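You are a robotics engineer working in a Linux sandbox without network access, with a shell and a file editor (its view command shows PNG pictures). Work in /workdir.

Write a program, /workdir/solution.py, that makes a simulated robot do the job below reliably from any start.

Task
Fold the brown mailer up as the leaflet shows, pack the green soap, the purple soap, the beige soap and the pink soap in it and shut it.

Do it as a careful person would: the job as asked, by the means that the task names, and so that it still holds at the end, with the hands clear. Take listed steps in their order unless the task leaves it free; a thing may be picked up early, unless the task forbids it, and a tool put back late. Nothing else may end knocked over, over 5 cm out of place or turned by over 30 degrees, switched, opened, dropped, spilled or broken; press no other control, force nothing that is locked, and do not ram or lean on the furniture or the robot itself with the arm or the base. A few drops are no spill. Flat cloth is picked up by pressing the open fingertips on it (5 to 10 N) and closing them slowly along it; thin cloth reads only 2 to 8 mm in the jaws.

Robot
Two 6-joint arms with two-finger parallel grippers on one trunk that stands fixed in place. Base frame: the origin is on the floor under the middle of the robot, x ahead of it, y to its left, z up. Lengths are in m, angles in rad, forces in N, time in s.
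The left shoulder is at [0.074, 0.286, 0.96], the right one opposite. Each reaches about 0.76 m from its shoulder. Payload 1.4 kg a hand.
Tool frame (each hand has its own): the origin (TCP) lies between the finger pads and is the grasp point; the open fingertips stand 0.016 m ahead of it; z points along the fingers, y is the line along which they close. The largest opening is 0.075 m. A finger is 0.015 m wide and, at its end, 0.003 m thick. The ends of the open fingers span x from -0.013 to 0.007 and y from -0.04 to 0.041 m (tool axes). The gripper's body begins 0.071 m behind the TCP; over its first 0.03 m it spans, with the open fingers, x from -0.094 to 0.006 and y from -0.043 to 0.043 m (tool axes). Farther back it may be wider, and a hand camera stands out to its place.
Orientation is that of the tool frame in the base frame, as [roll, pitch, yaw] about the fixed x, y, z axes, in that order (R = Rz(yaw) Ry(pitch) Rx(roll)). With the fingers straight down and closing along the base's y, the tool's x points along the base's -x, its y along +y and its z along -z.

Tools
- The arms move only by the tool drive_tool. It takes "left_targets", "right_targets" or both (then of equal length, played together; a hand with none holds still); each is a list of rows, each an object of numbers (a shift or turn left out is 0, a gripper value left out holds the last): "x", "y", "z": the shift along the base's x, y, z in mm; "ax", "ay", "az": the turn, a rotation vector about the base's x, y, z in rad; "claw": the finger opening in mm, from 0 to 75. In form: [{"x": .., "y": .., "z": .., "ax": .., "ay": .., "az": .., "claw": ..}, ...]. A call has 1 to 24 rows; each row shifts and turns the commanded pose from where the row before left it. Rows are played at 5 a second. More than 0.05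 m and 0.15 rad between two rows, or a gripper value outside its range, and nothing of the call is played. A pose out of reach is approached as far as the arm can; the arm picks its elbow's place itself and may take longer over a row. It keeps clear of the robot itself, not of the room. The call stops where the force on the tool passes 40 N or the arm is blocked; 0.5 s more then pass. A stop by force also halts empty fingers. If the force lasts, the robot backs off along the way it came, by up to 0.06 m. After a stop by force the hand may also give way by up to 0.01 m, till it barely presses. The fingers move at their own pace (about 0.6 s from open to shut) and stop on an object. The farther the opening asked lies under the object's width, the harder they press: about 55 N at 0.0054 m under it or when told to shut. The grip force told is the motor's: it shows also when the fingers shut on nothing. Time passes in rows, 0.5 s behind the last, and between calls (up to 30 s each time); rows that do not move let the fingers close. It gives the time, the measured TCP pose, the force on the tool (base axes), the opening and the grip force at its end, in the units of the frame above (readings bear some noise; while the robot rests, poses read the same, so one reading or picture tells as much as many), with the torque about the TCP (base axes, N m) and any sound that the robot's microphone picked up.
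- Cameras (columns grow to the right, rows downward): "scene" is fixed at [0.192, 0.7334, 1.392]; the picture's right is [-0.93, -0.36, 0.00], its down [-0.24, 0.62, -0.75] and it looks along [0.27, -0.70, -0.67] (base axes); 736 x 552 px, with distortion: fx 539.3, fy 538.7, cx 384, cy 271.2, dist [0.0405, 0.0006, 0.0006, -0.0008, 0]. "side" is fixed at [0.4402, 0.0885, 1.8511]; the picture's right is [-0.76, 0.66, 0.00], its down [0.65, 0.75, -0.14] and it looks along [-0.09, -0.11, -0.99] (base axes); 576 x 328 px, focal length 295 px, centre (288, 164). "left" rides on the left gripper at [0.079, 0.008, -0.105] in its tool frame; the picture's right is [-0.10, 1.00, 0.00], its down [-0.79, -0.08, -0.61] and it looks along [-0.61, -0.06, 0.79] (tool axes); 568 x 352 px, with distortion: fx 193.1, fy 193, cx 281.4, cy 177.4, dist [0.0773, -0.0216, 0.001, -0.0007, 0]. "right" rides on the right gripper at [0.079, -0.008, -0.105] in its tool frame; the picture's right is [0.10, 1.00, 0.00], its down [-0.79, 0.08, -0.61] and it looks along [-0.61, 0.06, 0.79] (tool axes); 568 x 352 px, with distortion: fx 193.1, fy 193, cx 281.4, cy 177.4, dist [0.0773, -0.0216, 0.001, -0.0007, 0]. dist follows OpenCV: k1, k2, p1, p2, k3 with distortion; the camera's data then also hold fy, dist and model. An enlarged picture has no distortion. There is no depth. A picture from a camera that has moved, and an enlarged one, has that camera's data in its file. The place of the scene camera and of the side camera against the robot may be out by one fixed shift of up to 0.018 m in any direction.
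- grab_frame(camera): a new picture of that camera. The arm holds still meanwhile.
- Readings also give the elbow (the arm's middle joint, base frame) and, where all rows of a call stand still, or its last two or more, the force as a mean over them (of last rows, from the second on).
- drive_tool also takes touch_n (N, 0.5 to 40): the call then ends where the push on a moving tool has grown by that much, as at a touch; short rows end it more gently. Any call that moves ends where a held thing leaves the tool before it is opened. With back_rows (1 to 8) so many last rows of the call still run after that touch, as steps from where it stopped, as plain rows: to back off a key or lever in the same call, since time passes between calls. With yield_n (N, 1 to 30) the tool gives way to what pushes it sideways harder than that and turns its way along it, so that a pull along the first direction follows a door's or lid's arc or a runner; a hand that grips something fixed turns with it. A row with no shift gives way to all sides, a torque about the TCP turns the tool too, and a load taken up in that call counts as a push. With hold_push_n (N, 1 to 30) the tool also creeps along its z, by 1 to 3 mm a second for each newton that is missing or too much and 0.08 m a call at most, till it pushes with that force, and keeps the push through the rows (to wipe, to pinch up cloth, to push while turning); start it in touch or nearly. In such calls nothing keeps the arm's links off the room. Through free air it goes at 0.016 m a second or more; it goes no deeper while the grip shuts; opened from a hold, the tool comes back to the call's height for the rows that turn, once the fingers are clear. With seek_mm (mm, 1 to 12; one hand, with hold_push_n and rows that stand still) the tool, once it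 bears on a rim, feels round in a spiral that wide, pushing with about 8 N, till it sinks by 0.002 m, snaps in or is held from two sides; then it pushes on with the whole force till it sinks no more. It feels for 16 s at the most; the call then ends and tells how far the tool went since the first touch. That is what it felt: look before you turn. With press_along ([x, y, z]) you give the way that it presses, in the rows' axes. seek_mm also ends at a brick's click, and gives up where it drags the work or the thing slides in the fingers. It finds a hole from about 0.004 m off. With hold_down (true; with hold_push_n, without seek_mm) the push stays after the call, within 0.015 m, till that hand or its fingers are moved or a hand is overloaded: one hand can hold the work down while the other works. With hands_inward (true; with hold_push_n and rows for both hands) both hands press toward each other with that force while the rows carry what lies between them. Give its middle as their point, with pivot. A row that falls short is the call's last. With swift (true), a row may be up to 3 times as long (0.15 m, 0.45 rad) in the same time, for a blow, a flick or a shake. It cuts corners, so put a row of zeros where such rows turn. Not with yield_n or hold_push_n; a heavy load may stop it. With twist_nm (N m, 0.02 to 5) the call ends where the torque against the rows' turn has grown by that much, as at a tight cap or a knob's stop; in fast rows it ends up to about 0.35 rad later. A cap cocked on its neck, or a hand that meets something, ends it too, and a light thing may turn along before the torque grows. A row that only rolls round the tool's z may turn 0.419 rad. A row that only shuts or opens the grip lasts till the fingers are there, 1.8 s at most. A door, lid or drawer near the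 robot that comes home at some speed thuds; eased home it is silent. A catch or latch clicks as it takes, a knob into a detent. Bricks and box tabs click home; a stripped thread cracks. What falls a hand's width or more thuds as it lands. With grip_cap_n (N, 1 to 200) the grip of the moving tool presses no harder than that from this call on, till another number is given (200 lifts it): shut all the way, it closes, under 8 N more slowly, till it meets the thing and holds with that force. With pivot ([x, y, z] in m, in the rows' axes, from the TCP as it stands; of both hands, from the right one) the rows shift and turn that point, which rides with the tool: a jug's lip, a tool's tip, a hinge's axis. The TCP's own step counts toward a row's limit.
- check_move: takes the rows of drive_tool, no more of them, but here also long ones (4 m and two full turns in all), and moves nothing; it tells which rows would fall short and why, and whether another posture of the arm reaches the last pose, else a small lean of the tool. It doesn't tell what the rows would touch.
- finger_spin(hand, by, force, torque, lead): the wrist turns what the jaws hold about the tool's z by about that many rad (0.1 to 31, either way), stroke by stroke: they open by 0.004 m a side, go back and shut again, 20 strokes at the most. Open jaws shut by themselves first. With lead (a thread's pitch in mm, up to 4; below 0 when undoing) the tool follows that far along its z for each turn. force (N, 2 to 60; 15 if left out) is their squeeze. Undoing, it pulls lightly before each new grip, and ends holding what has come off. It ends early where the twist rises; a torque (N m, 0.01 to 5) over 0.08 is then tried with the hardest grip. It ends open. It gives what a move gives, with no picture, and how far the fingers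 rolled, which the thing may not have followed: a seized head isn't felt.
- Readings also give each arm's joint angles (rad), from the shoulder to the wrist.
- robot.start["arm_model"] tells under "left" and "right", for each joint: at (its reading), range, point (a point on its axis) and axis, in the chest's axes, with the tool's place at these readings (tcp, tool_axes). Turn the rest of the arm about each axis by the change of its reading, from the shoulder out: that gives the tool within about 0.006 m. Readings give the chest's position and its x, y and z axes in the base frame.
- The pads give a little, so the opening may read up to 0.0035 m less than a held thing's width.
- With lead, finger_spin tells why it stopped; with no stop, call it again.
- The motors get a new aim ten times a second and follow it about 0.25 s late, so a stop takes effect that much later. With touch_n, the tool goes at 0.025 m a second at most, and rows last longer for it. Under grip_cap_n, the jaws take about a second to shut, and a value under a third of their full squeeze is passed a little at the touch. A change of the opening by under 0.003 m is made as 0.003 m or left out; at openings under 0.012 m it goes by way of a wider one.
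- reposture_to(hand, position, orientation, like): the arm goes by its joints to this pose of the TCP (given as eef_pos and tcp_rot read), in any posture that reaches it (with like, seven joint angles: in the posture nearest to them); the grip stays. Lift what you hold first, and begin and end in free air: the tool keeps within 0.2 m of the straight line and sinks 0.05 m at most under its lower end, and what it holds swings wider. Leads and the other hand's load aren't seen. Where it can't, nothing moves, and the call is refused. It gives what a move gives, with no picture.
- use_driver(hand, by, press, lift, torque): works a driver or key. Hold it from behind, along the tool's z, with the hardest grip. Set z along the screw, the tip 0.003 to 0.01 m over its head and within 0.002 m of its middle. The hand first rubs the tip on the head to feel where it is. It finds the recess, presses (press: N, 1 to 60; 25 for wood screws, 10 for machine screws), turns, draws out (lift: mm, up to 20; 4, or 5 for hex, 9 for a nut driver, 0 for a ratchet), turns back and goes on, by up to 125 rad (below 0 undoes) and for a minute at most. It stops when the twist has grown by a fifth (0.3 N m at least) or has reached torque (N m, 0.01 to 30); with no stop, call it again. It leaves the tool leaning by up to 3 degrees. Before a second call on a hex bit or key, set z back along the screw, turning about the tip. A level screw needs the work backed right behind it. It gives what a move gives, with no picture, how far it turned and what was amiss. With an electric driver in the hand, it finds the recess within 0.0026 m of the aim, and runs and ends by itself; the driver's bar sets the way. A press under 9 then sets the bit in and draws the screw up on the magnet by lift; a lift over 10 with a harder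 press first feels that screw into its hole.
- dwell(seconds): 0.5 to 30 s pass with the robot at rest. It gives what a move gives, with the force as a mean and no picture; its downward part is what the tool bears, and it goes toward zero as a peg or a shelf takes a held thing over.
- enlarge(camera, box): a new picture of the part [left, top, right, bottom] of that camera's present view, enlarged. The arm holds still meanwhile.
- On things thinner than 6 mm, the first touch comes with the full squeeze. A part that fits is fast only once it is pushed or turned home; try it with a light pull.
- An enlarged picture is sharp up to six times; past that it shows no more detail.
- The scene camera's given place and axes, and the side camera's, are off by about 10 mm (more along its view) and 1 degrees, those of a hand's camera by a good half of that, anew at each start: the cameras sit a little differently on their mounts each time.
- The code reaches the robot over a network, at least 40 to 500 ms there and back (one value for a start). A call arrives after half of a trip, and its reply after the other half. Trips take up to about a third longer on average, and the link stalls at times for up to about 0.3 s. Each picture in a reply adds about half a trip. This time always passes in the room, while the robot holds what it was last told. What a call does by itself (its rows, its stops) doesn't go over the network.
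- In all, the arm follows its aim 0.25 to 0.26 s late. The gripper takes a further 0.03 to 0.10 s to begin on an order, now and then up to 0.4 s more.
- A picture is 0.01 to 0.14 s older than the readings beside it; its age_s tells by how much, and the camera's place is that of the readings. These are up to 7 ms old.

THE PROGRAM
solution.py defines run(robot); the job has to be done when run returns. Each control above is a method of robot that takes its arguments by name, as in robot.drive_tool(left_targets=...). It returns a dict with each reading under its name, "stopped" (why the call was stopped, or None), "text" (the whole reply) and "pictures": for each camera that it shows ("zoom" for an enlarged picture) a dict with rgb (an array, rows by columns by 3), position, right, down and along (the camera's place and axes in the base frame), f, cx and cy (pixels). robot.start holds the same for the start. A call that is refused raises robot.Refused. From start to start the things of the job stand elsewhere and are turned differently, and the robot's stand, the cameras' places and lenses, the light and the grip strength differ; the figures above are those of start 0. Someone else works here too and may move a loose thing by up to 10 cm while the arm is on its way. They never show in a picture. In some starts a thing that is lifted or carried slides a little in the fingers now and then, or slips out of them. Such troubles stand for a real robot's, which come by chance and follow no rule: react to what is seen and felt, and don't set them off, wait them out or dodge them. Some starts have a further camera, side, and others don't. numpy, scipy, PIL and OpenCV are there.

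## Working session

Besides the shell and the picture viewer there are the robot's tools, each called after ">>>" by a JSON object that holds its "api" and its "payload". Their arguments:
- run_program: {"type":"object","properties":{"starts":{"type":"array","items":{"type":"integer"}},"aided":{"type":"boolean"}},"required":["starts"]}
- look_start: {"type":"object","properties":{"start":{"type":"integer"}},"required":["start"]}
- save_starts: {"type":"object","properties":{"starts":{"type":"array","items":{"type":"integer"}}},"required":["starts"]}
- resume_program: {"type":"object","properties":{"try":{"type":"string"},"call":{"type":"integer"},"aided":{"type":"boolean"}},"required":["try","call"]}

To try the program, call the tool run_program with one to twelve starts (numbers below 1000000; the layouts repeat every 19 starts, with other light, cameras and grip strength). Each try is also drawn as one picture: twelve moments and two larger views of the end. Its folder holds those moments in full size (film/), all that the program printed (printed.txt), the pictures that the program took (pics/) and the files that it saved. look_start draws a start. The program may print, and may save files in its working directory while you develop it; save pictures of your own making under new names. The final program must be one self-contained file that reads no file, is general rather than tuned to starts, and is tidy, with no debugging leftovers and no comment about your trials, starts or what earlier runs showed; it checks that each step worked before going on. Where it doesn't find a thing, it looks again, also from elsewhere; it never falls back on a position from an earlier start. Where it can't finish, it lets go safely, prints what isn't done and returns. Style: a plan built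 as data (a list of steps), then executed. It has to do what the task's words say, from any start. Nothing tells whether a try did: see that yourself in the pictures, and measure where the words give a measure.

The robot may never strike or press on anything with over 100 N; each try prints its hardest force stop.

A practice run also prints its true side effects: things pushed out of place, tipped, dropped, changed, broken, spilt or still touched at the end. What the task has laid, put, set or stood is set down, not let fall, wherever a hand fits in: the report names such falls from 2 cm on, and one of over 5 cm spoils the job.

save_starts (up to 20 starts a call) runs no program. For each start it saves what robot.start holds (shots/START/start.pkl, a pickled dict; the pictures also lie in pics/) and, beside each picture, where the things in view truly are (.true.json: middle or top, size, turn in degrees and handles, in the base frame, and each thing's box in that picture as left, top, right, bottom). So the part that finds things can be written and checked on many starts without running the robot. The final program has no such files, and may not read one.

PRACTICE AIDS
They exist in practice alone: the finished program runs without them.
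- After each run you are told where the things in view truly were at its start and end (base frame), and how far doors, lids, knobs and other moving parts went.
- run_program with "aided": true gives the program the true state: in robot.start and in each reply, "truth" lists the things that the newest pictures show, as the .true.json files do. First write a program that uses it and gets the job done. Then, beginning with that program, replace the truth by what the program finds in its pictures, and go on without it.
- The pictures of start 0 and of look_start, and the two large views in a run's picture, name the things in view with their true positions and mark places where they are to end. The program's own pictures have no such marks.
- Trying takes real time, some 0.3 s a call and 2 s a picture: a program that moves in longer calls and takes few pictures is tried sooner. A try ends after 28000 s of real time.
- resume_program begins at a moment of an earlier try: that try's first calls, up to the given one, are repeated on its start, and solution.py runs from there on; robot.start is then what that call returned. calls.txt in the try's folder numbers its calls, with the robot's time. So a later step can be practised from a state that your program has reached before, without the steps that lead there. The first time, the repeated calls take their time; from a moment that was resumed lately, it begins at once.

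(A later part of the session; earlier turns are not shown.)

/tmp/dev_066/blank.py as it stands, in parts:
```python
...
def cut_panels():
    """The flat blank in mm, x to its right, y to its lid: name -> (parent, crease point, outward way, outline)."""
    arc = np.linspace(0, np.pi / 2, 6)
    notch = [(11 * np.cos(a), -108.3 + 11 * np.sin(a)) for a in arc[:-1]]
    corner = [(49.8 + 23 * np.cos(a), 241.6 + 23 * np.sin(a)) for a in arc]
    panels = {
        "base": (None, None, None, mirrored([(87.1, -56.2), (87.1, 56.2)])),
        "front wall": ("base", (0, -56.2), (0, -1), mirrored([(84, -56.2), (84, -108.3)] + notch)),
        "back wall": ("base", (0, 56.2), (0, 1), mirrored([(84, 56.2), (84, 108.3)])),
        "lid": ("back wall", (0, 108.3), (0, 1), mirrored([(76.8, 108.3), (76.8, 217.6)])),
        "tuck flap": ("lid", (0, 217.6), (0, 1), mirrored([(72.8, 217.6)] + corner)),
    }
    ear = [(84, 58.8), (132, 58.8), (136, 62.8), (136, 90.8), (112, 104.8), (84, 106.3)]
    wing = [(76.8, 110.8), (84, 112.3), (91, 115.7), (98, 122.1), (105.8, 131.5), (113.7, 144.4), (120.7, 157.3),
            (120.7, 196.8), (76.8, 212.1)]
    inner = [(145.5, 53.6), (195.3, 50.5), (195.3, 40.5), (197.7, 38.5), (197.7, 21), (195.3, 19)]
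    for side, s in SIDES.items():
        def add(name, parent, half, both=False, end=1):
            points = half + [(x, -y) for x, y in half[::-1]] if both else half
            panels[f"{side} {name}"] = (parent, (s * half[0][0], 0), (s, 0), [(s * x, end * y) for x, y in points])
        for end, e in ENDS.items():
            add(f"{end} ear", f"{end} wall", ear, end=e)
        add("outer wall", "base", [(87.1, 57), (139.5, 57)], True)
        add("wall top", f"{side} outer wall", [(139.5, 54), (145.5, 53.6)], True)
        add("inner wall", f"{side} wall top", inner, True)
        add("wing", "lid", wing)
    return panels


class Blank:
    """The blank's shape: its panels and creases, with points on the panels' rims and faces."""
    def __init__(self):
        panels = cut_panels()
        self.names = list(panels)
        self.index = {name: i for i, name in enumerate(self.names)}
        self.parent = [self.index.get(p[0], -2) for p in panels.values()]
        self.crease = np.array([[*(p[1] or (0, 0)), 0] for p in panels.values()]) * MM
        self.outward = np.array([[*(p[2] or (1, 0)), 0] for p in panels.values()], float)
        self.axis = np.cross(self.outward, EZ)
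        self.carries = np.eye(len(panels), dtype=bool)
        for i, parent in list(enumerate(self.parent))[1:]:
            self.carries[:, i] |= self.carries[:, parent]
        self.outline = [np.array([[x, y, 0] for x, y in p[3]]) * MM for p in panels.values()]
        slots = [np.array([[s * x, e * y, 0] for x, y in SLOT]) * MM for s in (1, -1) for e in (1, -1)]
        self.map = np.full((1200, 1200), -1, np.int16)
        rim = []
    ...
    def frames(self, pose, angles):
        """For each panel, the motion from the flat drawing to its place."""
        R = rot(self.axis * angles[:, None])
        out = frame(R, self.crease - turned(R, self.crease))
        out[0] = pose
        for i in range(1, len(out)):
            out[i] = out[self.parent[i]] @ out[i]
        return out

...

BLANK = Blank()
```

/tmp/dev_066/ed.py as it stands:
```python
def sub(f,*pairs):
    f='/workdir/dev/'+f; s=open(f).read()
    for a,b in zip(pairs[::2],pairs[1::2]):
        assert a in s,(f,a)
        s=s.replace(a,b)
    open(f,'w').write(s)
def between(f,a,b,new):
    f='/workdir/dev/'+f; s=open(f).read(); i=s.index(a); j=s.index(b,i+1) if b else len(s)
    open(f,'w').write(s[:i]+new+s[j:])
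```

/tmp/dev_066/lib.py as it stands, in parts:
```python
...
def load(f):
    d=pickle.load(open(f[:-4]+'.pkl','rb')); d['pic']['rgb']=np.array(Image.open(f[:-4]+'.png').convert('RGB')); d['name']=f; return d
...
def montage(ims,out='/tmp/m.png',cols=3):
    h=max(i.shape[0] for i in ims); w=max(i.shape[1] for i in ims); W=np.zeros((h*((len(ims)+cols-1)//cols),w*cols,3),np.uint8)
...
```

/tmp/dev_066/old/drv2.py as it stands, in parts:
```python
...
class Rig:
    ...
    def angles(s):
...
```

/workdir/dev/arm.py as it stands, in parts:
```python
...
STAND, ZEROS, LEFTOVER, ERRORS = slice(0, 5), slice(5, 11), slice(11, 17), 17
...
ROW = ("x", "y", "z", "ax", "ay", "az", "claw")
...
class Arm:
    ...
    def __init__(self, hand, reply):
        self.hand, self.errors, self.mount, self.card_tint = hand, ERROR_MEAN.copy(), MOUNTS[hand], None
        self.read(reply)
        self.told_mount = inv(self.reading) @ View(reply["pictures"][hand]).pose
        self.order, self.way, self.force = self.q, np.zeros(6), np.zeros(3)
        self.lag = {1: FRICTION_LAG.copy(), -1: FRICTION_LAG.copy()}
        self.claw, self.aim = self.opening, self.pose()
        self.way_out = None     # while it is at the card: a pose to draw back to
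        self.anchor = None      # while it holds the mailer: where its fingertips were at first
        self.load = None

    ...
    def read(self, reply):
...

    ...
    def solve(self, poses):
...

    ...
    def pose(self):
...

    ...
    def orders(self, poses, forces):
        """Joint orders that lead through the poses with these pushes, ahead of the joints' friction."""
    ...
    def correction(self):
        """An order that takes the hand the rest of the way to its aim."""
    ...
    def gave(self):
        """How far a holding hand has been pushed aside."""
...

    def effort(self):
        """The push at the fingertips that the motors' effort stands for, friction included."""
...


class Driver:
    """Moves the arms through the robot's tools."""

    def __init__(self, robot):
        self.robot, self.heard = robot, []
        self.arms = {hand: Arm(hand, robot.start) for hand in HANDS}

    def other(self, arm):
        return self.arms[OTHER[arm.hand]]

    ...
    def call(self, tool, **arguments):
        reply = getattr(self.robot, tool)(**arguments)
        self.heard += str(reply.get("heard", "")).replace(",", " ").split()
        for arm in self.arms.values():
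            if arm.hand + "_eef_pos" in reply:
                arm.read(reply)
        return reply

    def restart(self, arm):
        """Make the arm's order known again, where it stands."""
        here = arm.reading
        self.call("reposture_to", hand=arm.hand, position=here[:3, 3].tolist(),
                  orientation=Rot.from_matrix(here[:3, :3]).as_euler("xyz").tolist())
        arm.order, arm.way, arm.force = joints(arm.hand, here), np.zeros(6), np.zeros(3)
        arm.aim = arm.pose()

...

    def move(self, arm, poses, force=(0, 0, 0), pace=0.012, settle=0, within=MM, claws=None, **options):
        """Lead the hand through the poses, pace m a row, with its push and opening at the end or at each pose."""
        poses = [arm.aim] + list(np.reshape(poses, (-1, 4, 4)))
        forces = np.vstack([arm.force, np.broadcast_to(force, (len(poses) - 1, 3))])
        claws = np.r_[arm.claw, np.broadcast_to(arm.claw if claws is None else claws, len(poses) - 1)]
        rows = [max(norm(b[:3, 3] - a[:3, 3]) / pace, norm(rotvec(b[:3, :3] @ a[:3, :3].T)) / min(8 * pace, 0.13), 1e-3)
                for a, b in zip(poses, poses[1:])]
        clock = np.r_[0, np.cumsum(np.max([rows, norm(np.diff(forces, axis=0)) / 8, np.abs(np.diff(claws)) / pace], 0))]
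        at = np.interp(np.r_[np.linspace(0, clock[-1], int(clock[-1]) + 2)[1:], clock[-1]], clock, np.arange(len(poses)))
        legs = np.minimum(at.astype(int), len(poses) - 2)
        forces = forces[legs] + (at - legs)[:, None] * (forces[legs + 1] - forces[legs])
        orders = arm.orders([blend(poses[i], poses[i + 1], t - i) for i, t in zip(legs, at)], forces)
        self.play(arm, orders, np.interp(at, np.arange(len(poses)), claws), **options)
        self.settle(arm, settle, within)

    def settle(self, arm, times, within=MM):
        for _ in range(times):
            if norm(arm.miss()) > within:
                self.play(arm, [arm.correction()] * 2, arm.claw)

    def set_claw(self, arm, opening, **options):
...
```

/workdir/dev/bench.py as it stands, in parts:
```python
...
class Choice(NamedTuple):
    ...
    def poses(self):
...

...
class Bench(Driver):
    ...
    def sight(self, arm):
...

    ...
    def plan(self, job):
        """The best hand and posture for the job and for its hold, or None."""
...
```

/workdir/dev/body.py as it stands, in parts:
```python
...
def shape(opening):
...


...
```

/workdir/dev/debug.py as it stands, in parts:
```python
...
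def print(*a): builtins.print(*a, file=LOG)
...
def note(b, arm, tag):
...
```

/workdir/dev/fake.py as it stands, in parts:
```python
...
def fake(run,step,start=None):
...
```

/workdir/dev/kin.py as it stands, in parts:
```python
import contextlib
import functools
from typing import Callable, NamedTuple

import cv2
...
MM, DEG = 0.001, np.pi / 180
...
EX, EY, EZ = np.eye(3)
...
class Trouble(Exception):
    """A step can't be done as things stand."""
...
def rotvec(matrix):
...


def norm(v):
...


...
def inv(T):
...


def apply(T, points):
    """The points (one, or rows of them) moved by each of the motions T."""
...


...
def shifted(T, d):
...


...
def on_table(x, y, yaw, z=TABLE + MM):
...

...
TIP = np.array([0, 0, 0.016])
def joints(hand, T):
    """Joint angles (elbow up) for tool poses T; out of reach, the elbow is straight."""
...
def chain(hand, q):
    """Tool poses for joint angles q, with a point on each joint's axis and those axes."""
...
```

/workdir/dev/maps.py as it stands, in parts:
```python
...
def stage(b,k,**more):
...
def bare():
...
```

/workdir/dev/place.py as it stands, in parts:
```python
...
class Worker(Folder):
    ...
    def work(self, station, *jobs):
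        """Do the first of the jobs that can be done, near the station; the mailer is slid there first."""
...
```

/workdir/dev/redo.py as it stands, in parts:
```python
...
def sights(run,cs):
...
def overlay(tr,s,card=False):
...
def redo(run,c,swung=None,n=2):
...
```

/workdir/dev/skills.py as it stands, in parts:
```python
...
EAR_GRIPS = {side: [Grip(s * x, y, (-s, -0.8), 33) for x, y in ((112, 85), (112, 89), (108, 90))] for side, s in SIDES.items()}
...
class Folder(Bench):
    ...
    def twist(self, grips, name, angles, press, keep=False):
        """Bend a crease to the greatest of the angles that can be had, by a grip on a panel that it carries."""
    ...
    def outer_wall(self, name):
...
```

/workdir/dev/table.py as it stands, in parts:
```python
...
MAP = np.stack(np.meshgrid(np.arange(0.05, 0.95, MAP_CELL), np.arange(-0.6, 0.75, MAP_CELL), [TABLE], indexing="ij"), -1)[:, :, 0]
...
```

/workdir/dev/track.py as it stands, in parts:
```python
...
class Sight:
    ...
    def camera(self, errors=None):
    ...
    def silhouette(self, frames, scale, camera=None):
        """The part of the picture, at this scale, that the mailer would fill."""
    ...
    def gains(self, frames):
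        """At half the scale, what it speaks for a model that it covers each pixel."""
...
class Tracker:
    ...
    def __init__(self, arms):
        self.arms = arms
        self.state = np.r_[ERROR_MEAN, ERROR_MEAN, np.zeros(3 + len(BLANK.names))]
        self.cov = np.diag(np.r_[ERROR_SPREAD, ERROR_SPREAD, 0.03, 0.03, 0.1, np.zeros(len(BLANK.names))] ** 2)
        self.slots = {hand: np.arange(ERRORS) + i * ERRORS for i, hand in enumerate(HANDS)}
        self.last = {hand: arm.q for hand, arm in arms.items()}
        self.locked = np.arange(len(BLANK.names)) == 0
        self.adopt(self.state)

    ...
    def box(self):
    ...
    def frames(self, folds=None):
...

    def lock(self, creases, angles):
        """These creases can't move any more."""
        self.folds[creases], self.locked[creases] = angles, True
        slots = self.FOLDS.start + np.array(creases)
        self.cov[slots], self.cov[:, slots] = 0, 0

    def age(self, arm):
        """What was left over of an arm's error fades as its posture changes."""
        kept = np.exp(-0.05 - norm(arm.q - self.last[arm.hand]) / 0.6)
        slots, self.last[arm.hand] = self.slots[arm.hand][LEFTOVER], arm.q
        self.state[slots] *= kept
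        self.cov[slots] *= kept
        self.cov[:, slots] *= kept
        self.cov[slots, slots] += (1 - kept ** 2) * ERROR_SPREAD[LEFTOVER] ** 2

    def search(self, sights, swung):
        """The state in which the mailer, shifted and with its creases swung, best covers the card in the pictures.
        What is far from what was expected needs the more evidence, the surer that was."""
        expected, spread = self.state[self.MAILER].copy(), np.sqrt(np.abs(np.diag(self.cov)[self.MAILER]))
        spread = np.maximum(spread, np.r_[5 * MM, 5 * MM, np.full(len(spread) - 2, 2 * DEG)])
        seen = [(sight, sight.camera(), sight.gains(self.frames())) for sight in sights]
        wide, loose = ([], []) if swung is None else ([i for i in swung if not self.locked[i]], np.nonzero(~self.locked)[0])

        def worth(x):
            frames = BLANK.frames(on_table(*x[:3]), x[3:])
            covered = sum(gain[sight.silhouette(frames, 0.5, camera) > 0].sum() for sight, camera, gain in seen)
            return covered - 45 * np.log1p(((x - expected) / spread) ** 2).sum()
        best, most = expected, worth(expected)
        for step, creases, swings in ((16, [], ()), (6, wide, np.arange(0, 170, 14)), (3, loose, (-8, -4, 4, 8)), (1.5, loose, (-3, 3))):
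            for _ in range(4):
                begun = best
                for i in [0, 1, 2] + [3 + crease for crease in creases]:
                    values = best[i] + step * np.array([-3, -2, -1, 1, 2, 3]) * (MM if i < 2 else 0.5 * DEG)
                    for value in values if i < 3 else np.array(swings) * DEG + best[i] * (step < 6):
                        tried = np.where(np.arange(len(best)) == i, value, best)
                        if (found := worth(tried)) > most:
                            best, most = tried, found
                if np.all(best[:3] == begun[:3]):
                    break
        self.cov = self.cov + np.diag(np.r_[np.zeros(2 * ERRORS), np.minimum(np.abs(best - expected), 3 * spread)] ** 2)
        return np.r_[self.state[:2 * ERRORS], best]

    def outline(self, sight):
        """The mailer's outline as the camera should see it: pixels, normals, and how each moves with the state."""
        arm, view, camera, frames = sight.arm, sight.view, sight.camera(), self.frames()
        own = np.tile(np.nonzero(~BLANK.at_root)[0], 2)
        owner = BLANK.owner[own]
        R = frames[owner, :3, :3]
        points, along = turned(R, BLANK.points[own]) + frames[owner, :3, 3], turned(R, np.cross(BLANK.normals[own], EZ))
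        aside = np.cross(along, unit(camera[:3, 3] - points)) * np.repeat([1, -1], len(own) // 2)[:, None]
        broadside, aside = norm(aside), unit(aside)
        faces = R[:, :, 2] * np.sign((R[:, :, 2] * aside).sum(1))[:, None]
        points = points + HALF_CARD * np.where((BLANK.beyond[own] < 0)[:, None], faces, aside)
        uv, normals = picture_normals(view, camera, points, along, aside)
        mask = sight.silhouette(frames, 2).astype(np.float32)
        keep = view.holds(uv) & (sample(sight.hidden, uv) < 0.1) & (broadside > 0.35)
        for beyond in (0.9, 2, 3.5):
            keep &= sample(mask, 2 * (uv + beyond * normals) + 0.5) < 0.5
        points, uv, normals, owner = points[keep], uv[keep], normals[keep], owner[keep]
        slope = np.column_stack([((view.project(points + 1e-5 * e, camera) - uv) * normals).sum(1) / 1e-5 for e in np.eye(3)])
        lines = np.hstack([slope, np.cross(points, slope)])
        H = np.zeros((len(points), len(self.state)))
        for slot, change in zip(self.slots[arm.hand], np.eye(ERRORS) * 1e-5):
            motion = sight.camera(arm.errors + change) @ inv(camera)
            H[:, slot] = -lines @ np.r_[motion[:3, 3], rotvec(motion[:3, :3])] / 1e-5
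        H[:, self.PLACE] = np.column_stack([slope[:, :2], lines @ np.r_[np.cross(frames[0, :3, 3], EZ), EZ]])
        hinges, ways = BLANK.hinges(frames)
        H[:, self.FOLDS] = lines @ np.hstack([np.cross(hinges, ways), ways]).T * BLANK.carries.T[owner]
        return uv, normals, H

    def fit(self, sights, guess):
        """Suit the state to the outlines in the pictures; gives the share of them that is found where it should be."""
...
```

View /tmp/m.png

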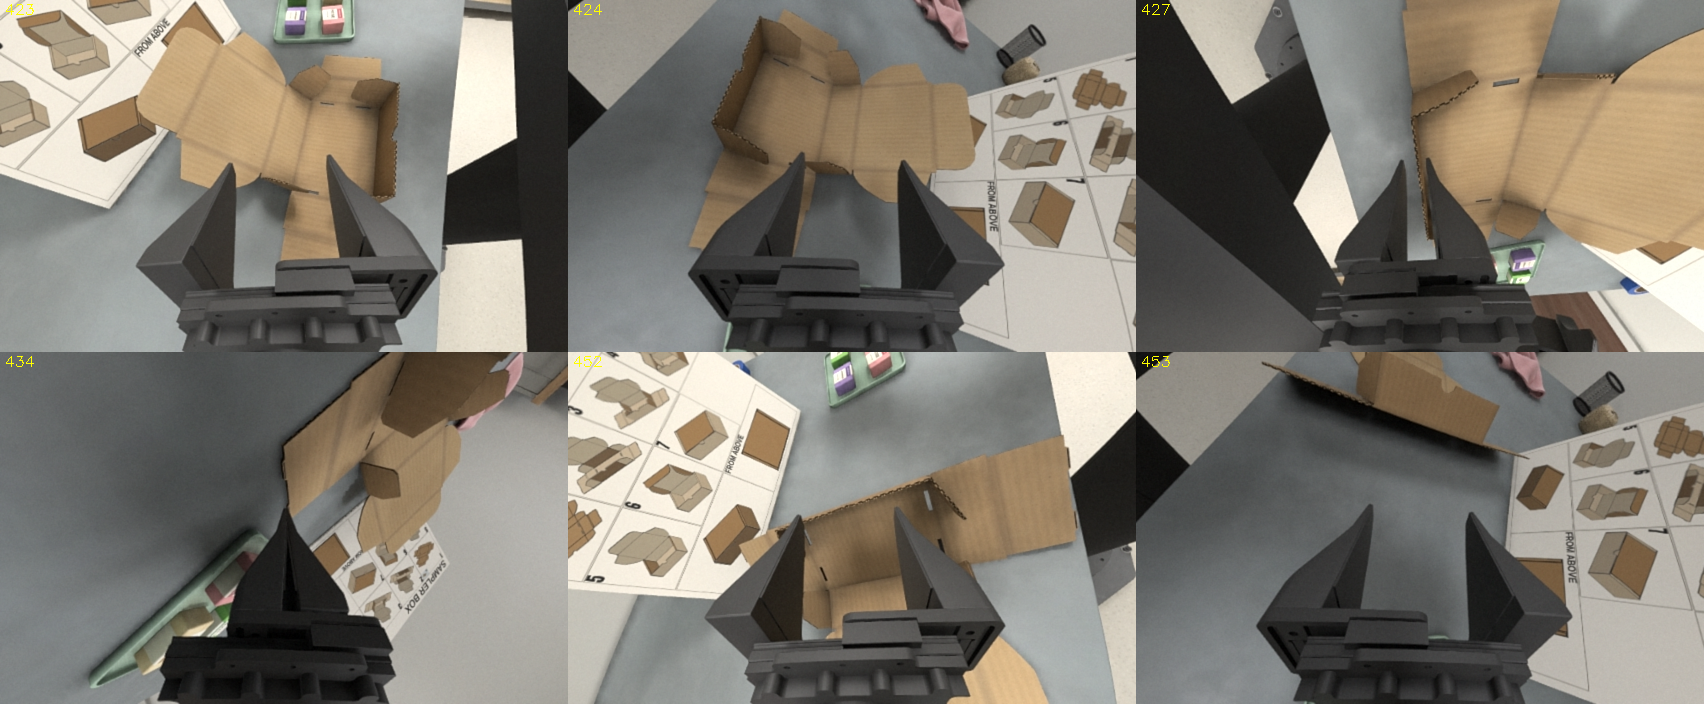

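View /workdir/runs/070_start0/film/10_692s.png

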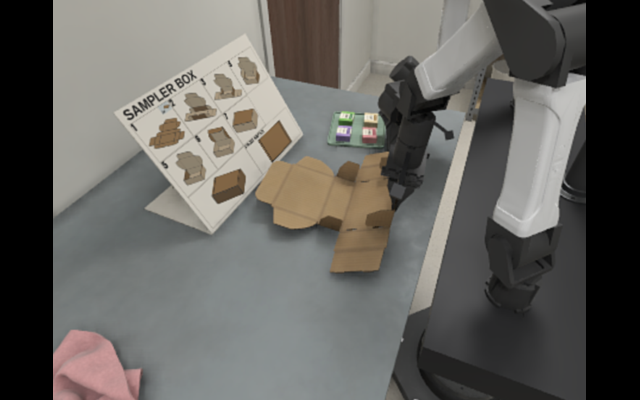

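```bash
cd /workdir && sed -n '/c81 \. set/,/c93 survey/p;/c108 \. set/,/c119 /p' runs/070_start0/log.txt | cut -c1-120; echo; sed -n '/c110 \. set/,/c125/p;/c227 \. set/,/c238 /p;/c565 roll/,/c581/p' runs/070_start13/log.txt | cut -c1-120; sed -n 108,116p runs/070_start13/calls.txt
```

```text
  c81 . set miss[-0.4  0.2 -0.2] tip[  53.  -111.7    3.7] w0.0 g40 F[-1  2 -5]
  c82 : 32 miss[-0.6 -2.3 -3.2] lead[0. 0. 0.]
  c83 : 44 miss[-0.3 -4.5 -3.3] lead[0.3 1.4 1.9]
  c84 : 55 miss[-0.9 -5.7 -0.5] lead[0.5 4.1 3.9]
  c85 : 67 miss[-0.1 13.4 12.6] lead[1.1 7.5 4.2]
  c93 survey 0.99 d3.3 fw=39
  c108 . set miss[-4.7 -4.7 -4.7] tip[  55.8 -108.1    9.3] w0.0 g37 F[-1  1 -1]
  c109 : 52 miss[ 0.3  0.4 -1.1] lead[0. 0. 0.]
  c110 : 64 miss[0.3 5.2 4.3] lead[-0.2 -0.2  0.7]
  c111 : 76 miss[-0.3  5.3  4. ] lead[-0.4 -3.4 -1.9]
  c112 : 88 miss[-0.5  2.9  2.6] lead[-0.2 -6.6 -4.3]
  c113 : 100 miss[-0.5  3.6  1.6] lead[ 0.1 -8.3 -5.9]
  c114 : 112 miss[-0.1  4.1  0.3] lead[  0.4 -10.5  -6.8]
  c115 : 124 miss[0.2 2.9 0.2] lead[  0.5 -12.9  -7. ]
  c116 : 136 miss[0.7 1.2 0.7] lead[  0.4 -14.6  -7.1]
  c117 : 148 miss[ 0.2 -2.3  3.8] lead[ -0.  -15.4  -7.5]
  c118 : 148 miss[ 1.  -1.3  3. ] lead[ -0.1 -14.   -9.8]
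  c119 . bent holder[ 0.3 -0.   0. ] tip[ 54.2 -28.1  27.2] w0.0 g38 F[ -2   3 -11] fw=79(144) rfe=0(-16) lfe=0(-16)

  c110 . set miss[-0.7  2.4  1.8] tip[  20.9 -109.1    6.6] w0.0 g27 F[-3  3 -3]
  c111 : 32 miss[-1.4 -5.2 -4.5] lead[0. 0. 0.]
  c112 : 43 miss[-0.5 -6.9 -4.3] lead[0.9 3.1 2.7]
   !! c113 stopped: stopped in row 3 (right hand): the arm was blocked (hand on something outside); the commanded pose i
    [('l', array([504.3, 304.4, 744.8]), [0.2, -0.9, 3.5]), ('r', array([383. , 257.1, 771.9]), [-1.0, 0.4, -0.6])]
raising a panel to hold the blank by: stopped in row 3 (right hand): the arm was blocked (hand on something outside); th
  c125 survey 0.39 d0.2 fw=79(50) bw=-0(3) M(550,242,66,-83,19)
  c227 . set miss[-0.1  0.7  0.6] tip[ 22.4 -91.9  16.8] w0.0 g28 F[-2  2 -2]
  c228 : 53 miss[ 3.6  2.3 -4.3] lead[0. 0. 0.]
  c229 : 65 miss[ 3.6  1.2 -5.2] lead[-2.1 -1.4  2.6]
  c230 : 77 miss[ 4.3  0.9 -5.7] lead[-4.3 -2.1  5.7]
  c231 : 88 miss[1.9 2.3 0.9] lead[-6.9 -2.6  9.1]
  c232 : 100 miss[3.1 4.2 6.5] lead[-8.1 -4.   8.6]
  c233 : 112 miss[2.8 4.6 3.9] lead[-9.9 -6.6  4.7]
  c234 : 124 miss[1.3 2.1 2.5] lead[-11.6  -9.3   2.3]
  c235 : 136 miss[ 1.5  1.3 -1.1] lead[-12.3 -10.6   0.9]
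  c236 : 148 miss[-0.3 -2.4  0.5] lead[-13.2 -11.4   1.5]
  c237 : 148 miss[ 0.2 -1.7 -0.4] lead[-13.   -9.9   1.2]
  c238 . bent holder[ 0.1  0.1 -0. ] tip[ 23.3 -28.3  23.5] w0.0 g28 F[ -7  10 -10] fw=79(144) rfe=0(-18) lfe=0(-18)
  c565 roll at[461 190 -63] r s2.8 z[ 0  6 -8] x[ 0 -8 -6] | hold l s1.0 z[  1  -2 -10] x[ -1 -10   2]
  c568 look l 0.95 d1.3
  c575 . twisted tip[-90.2  22.1  27.4] w1.6 g55 F[-1 -2 -3] bw=24(92) rbe=83(88) lbe=81(88) M(453,195,0,-69,0)
  c577 look r 0.56 d0.4 bw=92(92)
  c581 . roll tip[111.5   2.   98.9] w60.1 g0 F[-1  0 -2] row=44(84) rwtT=1(8) riw=1(8) rwg=1(-3)
108 222.0 s drive_tool
109 223.1 s drive_tool
110 223.3 s grab_frame
111 224.7 s drive_tool
112 226.0 s drive_tool
113 227.8 s drive_tool
114 228.8 s reposture_to
115 229.7 s reposture_to
116 230.7 s drive_tool
```

```bash
cd /workdir && cat > /tmp/a.py <<'E'
exec(open('/workdir/dev/redo.py').read())
ims=[]
fs=sorted(glob.glob('/workdir/runs/070_start13/c05[789]*.pkl')); print([os.path.basename(f) for f in fs])
for c,n in ((577,1),(598,2)):
    try:
        tr,S,d=sights('070_start13',range(c-n+1,c+1))
    except Exception as e: print(c,e); continue
    ims+=[overlay(tr,s) for s in S]
    tr,S=redo('070_start13',c,None,n); ims+=[overlay(tr,s) for s in S]
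montage(ims)
E
python3 /tmp/a.py
```

```text
['c0575_left.pkl', 'c0577_right.pkl', 'c0581_right.pkl', 'c0583_right.pkl', 'c0585_right.pkl', 'c0597_left.pkl', 'c0598_right.pkl']
577 [461.5 190.9 -63.3] [ 0 85 92  0 -1 83 75 44  1  1  1 81 71  0  0  0  1] -> False 0.56 [461.5 190.9 -63.3] [ 0 85 92  0 -1 83 75 44  1  1  1 81 71  0  0  0  1]
598 [461.5 190.9 -63.3] [ 0 85 92  0 -1 83 75 44  1  1  1 81 71  0  0  0  1] -> True 0.79 [448.8 190.2 -67.5] [ 0 85 46  0 -1 83 75 46  1  1  1 81 71  2  0  0  1]
```

View /tmp/m.png

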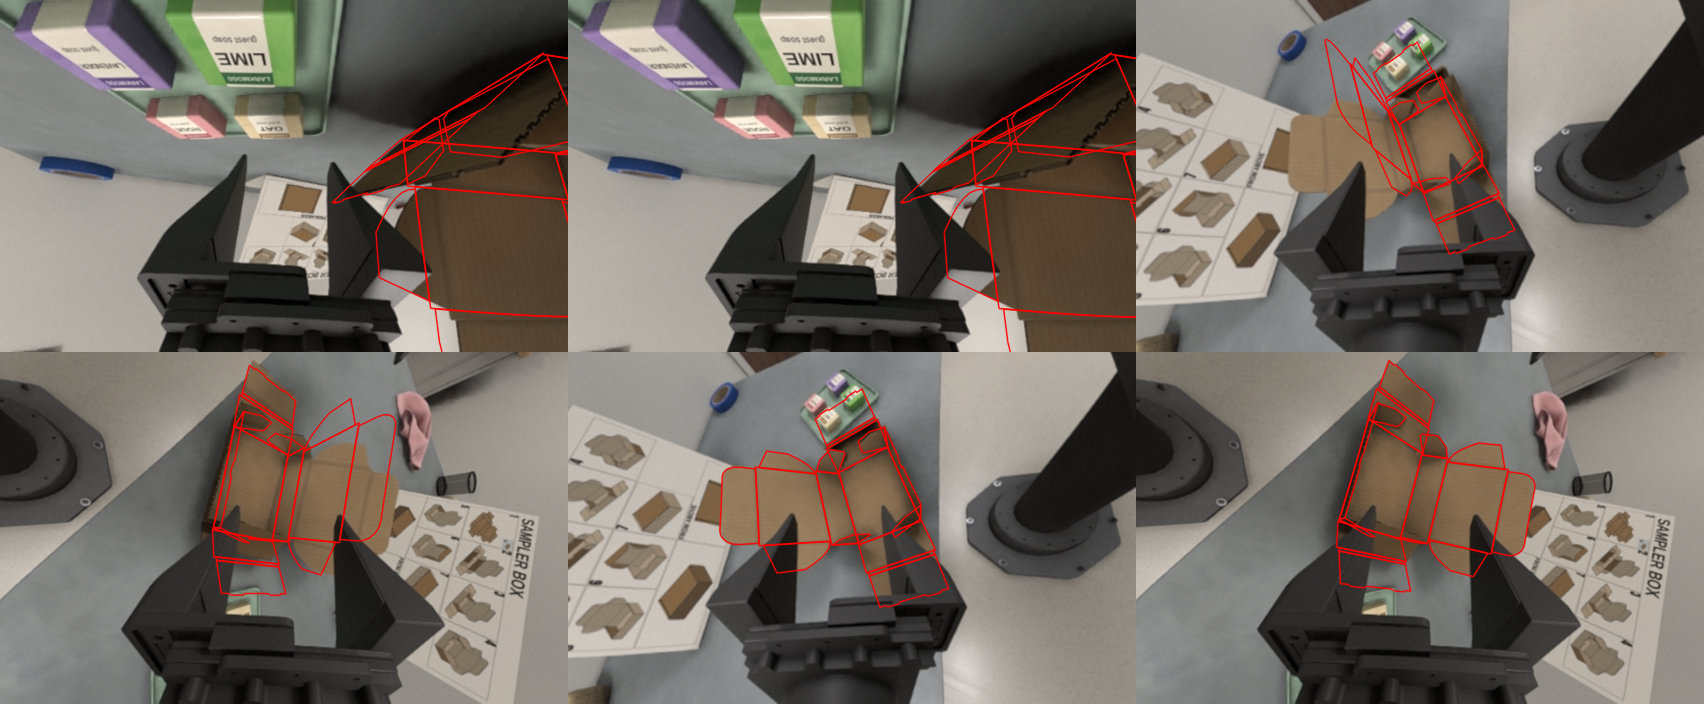

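```bash
cd /workdir && cat > /tmp/a.py <<'E'
exec(open('/workdir/dev/redo.py').read())
print(pickle.load(open('/workdir/runs/070_start13/g0598.pkl','rb')), BLANK.names)
tr,S=redo('070_start13',598,None,2)
seen=[(s,s.camera(),s.gains(tr.frames())) for s in S]
for a in range(0,130,14):
    f=tr.folds.copy(); f[9]=a*DEG
    print(a,[round(g[s.silhouette(tr.frames(f),0.5,c)>0].sum()) for s,c,g in seen])
montage([np.dstack([s.card*255,s.card*255,s.hidden*255]) for s in S])
E
python3 /tmp/a.py
```

```text
[np.int64(0), 1, 2, 5, 6, 7, 8, 9, np.int64(11)] ['base', 'front wall', 'back wall', 'lid', 'tuck flap', 'right back ear', 'right front ear', 'right outer wall', 'right wall top', 'right inner wall', 'right wing', 'left back ear', 'left front ear', 'left outer wall', 'left wall top', 'left inner wall', 'left wing']
598 [461.5 190.9 -63.3] [ 0 85 92  0 -1 83 75 44  1  1  1 81 71  0  0  0  1] -> True 0.79 [448.8 190.2 -67.5] [ 0 85 46  0 -1 83 75 46  1  1  1 81 71  2  0  0  1]
0 [11115, 14763]
14 [11110, 14746]
28 [11128, 14730]
42 [11190, 14881]
56 [11378, 14959]
70 [11586, 14985]
84 [11899, 15112]
98 [12228, 15152]
112 [12229, 15127]
126 [12229, 15102]
```

```bash
cd /workdir && cat > /tmp/a.py <<'E'
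exec(open('/workdir/dev/redo.py').read())
sw=pickle.load(open('/workdir/runs/070_start13/g0598.pkl','rb'))
tr,S,d=sights('070_start13',[597,598])
t0=time.time(); g=tr.search(S,sw); print(time.time()-t0, g[tr.PLACE]*[1e3,1e3,1/DEG],np.round(g[tr.FOLDS]/DEG))
print(np.sqrt(np.diag(tr.cov))[tr.FOLDS]/DEG)
print(tr.fit(S,g), tr.place*[1e3,1e3,1/DEG],np.round(tr.folds/DEG))
E
python3 /tmp/a.py
```

```text
0.312023401260376 [452.5 187.9 -66.3] [ -0.  83.  46.   0.  -1.  83.  75. 112.   0.   0.   1.  80.  71.   3.   0.   0.   1.]
[ nan  2.2 25.5  nan  0.8  1.3  6.6  6.1  1.   1.3  0.6  8.2  8.1  3.   0.   0.   0.5]
0.7932960893854749 [449.  190.1 -67.5] [-0. 85. 46.  0. -1. 83. 75. 46.  1.  1.  1. 81. 71.  2.  0.  0.  1.]/tmp/a.py:5: RuntimeWarning: invalid value encountered in sqrt
  print(np.sqrt(np.diag(tr.cov))[tr.FOLDS]/DEG)
```

```bash
cd /workdir && cat > /tmp/a.py <<'E'
exec(open('/workdir/dev/maps.py').read())
b=bare()
def tmap(rest):
    stage(b,3,back_wall=rest); o=''
    for x in (0.51,0.46,0.41,0.37,0.33):
        o+=f'{x} '
        for a in (-130,-110,-90,-70,-50,-30):
            for y in (0.25,0.15,0.05):
                b.tracker.place[:]=x,y,a*DEG; r='.'
                for ang,ch in ((92,'9'),(83,'8'),(74,'7'),(66,'6'),(55,'5')):
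                    if b.plan(b.twist(EAR_GRIPS['left']+EAR_GRIPS['right'],'back wall',[ang],7)): r=ch; break
                o+=r
            o+=' '
        o+='\n'
    print(rest,'\n'+o,flush=True)
tmap(0); tmap(30)
E
time python3 /tmp/a.py
```

```text
0 
0.51 ..6 ... ... ... 667 799 
0.46 678 ... ... 566 778 899 
0.41 699 5.6 555 677 789 999 
0.37 666 566 666 555 555 555 
0.33 65. 666 555 6.. 6.. 65. 

30 
0.51 879 767 777 888 999 999 
0.46 999 878 888 999 999 999 
0.41 899 989 999 999 889 999 
0.37 888 998 999 887 876 977 
0.33 998 999 667 988 997 977 

real	0m28.938s
user	0m29.018s
sys	0m0.108s
```

```bash
cd /workdir && cat > /tmp/a.py <<'E'
exec(open('/workdir/dev/redo.py').read())
tr,S,d=sights('070_start0',[434]); a=S[0].arm
print(a.q/DEG, apply(a.pose(),TIP)/MM, a.pose()[:3,:3].round(2))
b=fake('070',16,0)
w=b.plan(b.outer_wall('right outer wall')); P=w.work.poses()
for p in P[:3]:
    print(apply(p,TIP)/MM, w.work.arm.solve(p)/DEG, apply(p,shape(0).hull)[:,2].min()/MM)
print(np.sort(norm(b.things-apply(P[1],TIP)))[:3]/MM, MAP[b.tray].min(0),MAP[b.tray].max(0))
print([ (t['name'],t['centre'],t.get('yaw')) for t in d['truth'] if 'soap' in t['name'] or 'tray' in t['name']])
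E
python3 /tmp/a.py; sed -n 436,441p runs/070_start0/calls.txt
```

```text
[ 10.4  30.8 143.9 -28.4  29.3  35.5] [ 371.  -125.2  759.7] [[-0.9  0.1  0.5]
 [ 0.4  0.7  0.6]
 [-0.3  0.7 -0.7]]
[ 372.6 -125.6  761.4] [ 10.4  30.9 143.7 -27.6  29.4  35.4] 761.1146512632644
[ 369.5 -100.8  741.4] [ 15.4  36.8 143.1 -34.9  26.2  39.7] 741.1146512632644
[367.3 -83.7 789.1] [ 18.6  24.7 143.  -23.9  24.   42.4] 788.7725774101085
[46.3 47.3 49.8] [ 0.4 -0.3  0.7] [ 0.6 -0.1  0.7]
[('green soap', [0.52, -0.24, 0.754], 100.0), ('purple soap', [0.5, -0.164, 0.754], 103.0), ('beige soap', [0.45, -0.258, 0.754], 106.0), ('pink soap', [0.43, -0.182, 0.754], 109.0)]
436 690.3 s drive_tool
437 691.7 s drive_tool
438 692.7 s drive_tool
439 693.6 s drive_tool
440 695.3 s drive_tool
441 696.0 s reposture_to
```

```bash
cd /workdir && cp -r dev /tmp/dev_070 && cat > /tmp/p.py <<'E'
import sys; sys.path.insert(0,'/workdir/dev')
from ed import *
sub('kin.py','import functools\n','import functools\nimport re\n')
sub('arm.py',
'''        self.way_out = None     # while it is at the card: a pose to draw back to
        self.anchor = None      # while it holds the mailer: where its fingertips were at first
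''','''        self.lead = None        # while it is at work on something: how far it has to aim beyond where it is to be
        self.anchor = None      # while it holds the mailer: where its fingertips were at first
''')
between('arm.py','    def restart(self, arm):','    def move(self','''    def restart(self):
        """Make the arms' orders known again, where they stand; a hand that holds the mailer takes up its push again."""
        for arm in self.arms.values():
            here, order = arm.reading, arm.order
            self.call("reposture_to", hand=arm.hand, position=here[:3, 3].tolist(),
                      orientation=Rot.from_matrix(here[:3, :3]).as_euler("xyz").tolist())
            arm.order = joints(arm.hand, here)
            if arm.holds:
                self.call("drive_tool", **{arm.hand + "_targets": rows_for(arm, [order], [arm.claw])[0]})
                arm.order = order

    def play(self, arm, orders, claws, patience=2, **options):
        """Play a list of joint orders, each with its opening. Work on the card goes on after a harmless stop."""
        claws = np.clip(np.broadcast_to(claws, len(orders)), 0, 0.075)
        rows, toward = rows_for(arm, orders, claws)
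        arm.order, arm.claw = orders[-1], claws[-1]
        for i in range(0, len(rows), 24):
            reply = self.call("drive_tool", **{arm.hand + "_targets": rows[i:i + 24]}, **options)
            stop = reply["stopped"]
            if stop or "out of reach" in reply["text"]:
                self.restart()
                if not patience or stop and (arm.lead is None or arm.load or "force" in stop):
                    arm.aim, arm.force = arm.pose(), np.zeros(3)
                    raise Trouble(stop or "the arm fell short")
                left = toward[i + int(row[1]) - 1:] if (row := re.search(r"row (\\d+)", stop or "")) else toward[i + 24:]
                if len(left):
                    self.play(arm, orders[left[0]:], claws[left[0]:], patience - 1, **options)
                return

''')
sub('arm.py','''class Driver:
''','''def rows_for(arm, orders, claws):
    """The rows that take the arm through these orders, and the order toward which each one leads."""
    poses = chain(arm.hand, np.array([arm.order, *orders]))[0]
    steps = np.hstack([np.diff(poses[:, :3, 3], axis=0) / MM, rotvec(poses[1:, :3, :3] @ inv(poses[:-1])[:, :3, :3])])
    parts = 1 + np.maximum(norm(steps[:, :3]) / 49, norm(steps[:, 3:]) / 0.148).astype(int)
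    toward = np.repeat(np.arange(len(orders)), parts)
    table = np.column_stack([steps / parts[:, None], np.divide(claws, MM)])
    return [dict(zip(ROW, row)) for row in table[toward].tolist()], toward


class Driver:
''',
'''            if norm(arm.miss()) > within:
                self.play(arm, [arm.correction()] * 2, arm.claw)
''','''            if norm(arm.miss()) > within and norm(arm.effort() - arm.force) < 14:
                self.play(arm, [arm.correction()] * 2, arm.claw)

    def strive(self, arm, poses, force, mended=(1, 1, 0), **options):
        """Move against a load. What the hand then misses by along the mended axes is made up for in the next move."""
        poses = shifted(np.reshape(poses, (-1, 4, 4)), self.other(arm).gave())
        self.move(arm, shifted(poses, arm.lead), force, pace=0.008, **options)
        miss = apply(arm.pose(), TIP) - apply(poses[-1], TIP)
        self.note(arm, f'miss{self.tracker.box()[:3, :3].T @ miss / MM} lead{self.tracker.box()[:3, :3].T @ arm.lead / MM}')
        arm.lead = np.clip(arm.lead - 0.6 * miss * mended, -20 * MM, 20 * MM)
        return miss
''')
sub('place.py','''        for arm in self.arms.values():
            self.restart(arm)
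''','''        self.restart()
''')
# blank: the base can tip about the back hinge
sub('blank.py','"base": (None, None, None, mirrored','"base": (None, (0, 56.2), (0, -1), mirrored',
'[[*(p[1] or (0, 0)), 0] for','[[*p[1], 0] for','[[*(p[2] or (1, 0)), 0] for','[[*p[2], 0] for',
'        out[0] = pose\n','        out[0] = pose @ out[0]\n',
'name -> (parent, crease point, outward way, outline)."""','name -> (parent, crease point, outward way, outline).\n    The base has a crease against the table, about which it rises when the lid outweighs it."""')
sub('track.py','self.locked = np.arange(len(BLANK.names)) == 0','self.locked = np.zeros(len(BLANK.names), bool)',
'np.cross(frames[0, :3, 3], EZ), EZ]','np.cross(self.box()[:3, 3], EZ), EZ]')
between('track.py','    def search(self','    def outline(self','''    def search(self, sights, swung):
        """The state in which the mailer, shifted and with its creases swung, best covers the card in the pictures.
        What is far from what was expected needs the more evidence, the surer that was."""
        expected, spread = self.state[self.MAILER].copy(), np.sqrt(np.abs(np.diag(self.cov)[self.MAILER]))
        spread = np.maximum(spread, np.r_[5 * MM, 5 * MM, np.full(len(spread) - 2, 2 * DEG)])
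        seen = [(sight, sight.camera(), sight.gains(self.frames())) for sight in sights]
        wide, loose = ([], []) if swung is None else ([i for i in swung if not self.locked[i]], np.nonzero(~self.locked)[0])

        def worth(x):
            if x[3] and not LEAST_TILT < x[3] < x[3 + BACK] + LEAST_TILT:
                return -np.inf
            frames = BLANK.frames(on_table(*x[:3]), x[3:])
            covered = sum(gain[sight.silhouette(frames, 0.5, camera) > 0].sum() for sight, camera, gain in seen)
            return covered - 45 * np.log1p(((x - expected) / spread) ** 2).sum()

        def varied(x, i, values):
            return [np.where(np.arange(len(x)) == i, value, x) for value in values]

        def slid(x, step):
            for _ in range(4):
                begun = x
                for i, size in enumerate((MM, MM, 0.5 * DEG)):
                    x = max(varied(x, i, x[i] + step * size * np.array([0, -1, 1, -2, 2, -3, 3])), key=worth)
                if np.all(x == begun):
                    break
            return x
        best = slid(slid(expected, 16), 6)
        for _ in wide:
            tried = max([best] + [x for i in wide for x in varied(best, 3 + i, np.arange(0, 170, 12) * DEG)], key=worth)
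            if tried is best:
                break
            best = slid(tried, 6)
        for step in (3, 1.5):
            for i in loose:
                best = max(varied(best, 3 + i, best[3 + i] + step * DEG * np.array([0, -1.3, 1.3, -2.7, 2.7])), key=worth)
            best = slid(best, step)
        self.cov = self.cov + np.diag(np.r_[np.zeros(2 * ERRORS), np.minimum(np.abs(best - expected), 3 * spread)] ** 2)
        if not best[3]:
            self.pin([BASE], 0)
        return np.r_[self.state[:2 * ERRORS], best]

''')
between('track.py','    def lock(self','    def age(self','''    def pin(self, creases, angles):
        """These creases are known to stand at these angles."""
        slots, self.folds[creases] = self.FOLDS.start + np.array(creases), angles
        self.cov[slots], self.cov[:, slots] = 0, 0

''')
sub('blank.py','BLANK = Blank()','''BLANK = Blank()
BASE, FRONT, BACK, LID, FLAP = range(5)
LEAST_TILT = 10 * DEG''')
E
python3 /tmp/p.py; grep -n "way_out\|restart\|\.lock(" dev/{arm,bench,skills,place,pack,plan,debug,fake}.py | cut -c1-150
```

```text
dev/arm.py:146:    def restart(self):
dev/arm.py:166:                self.restart()
dev/bench.py:236:        arm.way_out = arm.aim
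dev/bench.py:241:            if arm.way_out is not None:
dev/bench.py:244:                self.leave(arm, arm.way_out)
dev/bench.py:248:        arm.way_out = arm.anchor = None
dev/skills.py:168:            arm.way_out = backed(self.gripped(grip, [left], work.turn)[0], GRIP_LEAVE)
dev/skills.py:254:            arm.way_out = shifted(work.poses()[-1], 0.05 * EZ)
dev/skills.py:260:                arm.way_out = self.pushing(spot, [rest]).course(work.turn)[0][0]
dev/skills.py:262:                arm.way_out = shifted(backed(arm.pose(), 0.02), 0.04 * EZ)
dev/skills.py:263:            self.leave(arm, arm.way_out)
dev/skills.py:284:            arm.way_out = shifted(backed(poses[-1], 0.06), 0.03 * EZ)
dev/skills.py:403:            self.tracker.lock(SIDE_PARTS[side] + [FRONT, BACK], np.r_[ROLLED, 89.5 * DEG, 90 * DEG])
dev/place.py:22:        self.restart()
dev/place.py:115:            arm.aim, arm.way_out = shifted(arm.aim, short), shifted(motions[-1] @ arm.way_out, short)
dev/pack.py:108:        (arm.way_out, taken), origin = work.poses()[:2], self.soaps[name] @ frame(rot(EZ * turn))
dev/debug.py:31:        a.card_tint = a.load = a.way_out = a.anchor = None; a.__dict__.update({k: v for k, v in copy.deepcopy(s['arms'][h]).items() if
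dev/fake.py:45:        a.load=a.way_out=a.anchor=None; a.__dict__.update({k:v for k,v in s['arms'][h].items() if k!='holds'})
```

```bash
cd /workdir && grep -h "roll\|squeez\|eased\|twisted\|!!" runs/055*/log.txt runs/055*/printed.txt 2>/dev/null | cut -c1-150 | head -50
```

```text
  c653 probe twisted tip[ 38.9 -55.8 119.4] z[-4.6  8.4 -2.9] w1.7 g57 F[ 1.6 -1.6 -2.3] lid=-0(54) tf=2(16) M(392, 64, 741, -92, 0) est[399.3  62.4 -
```

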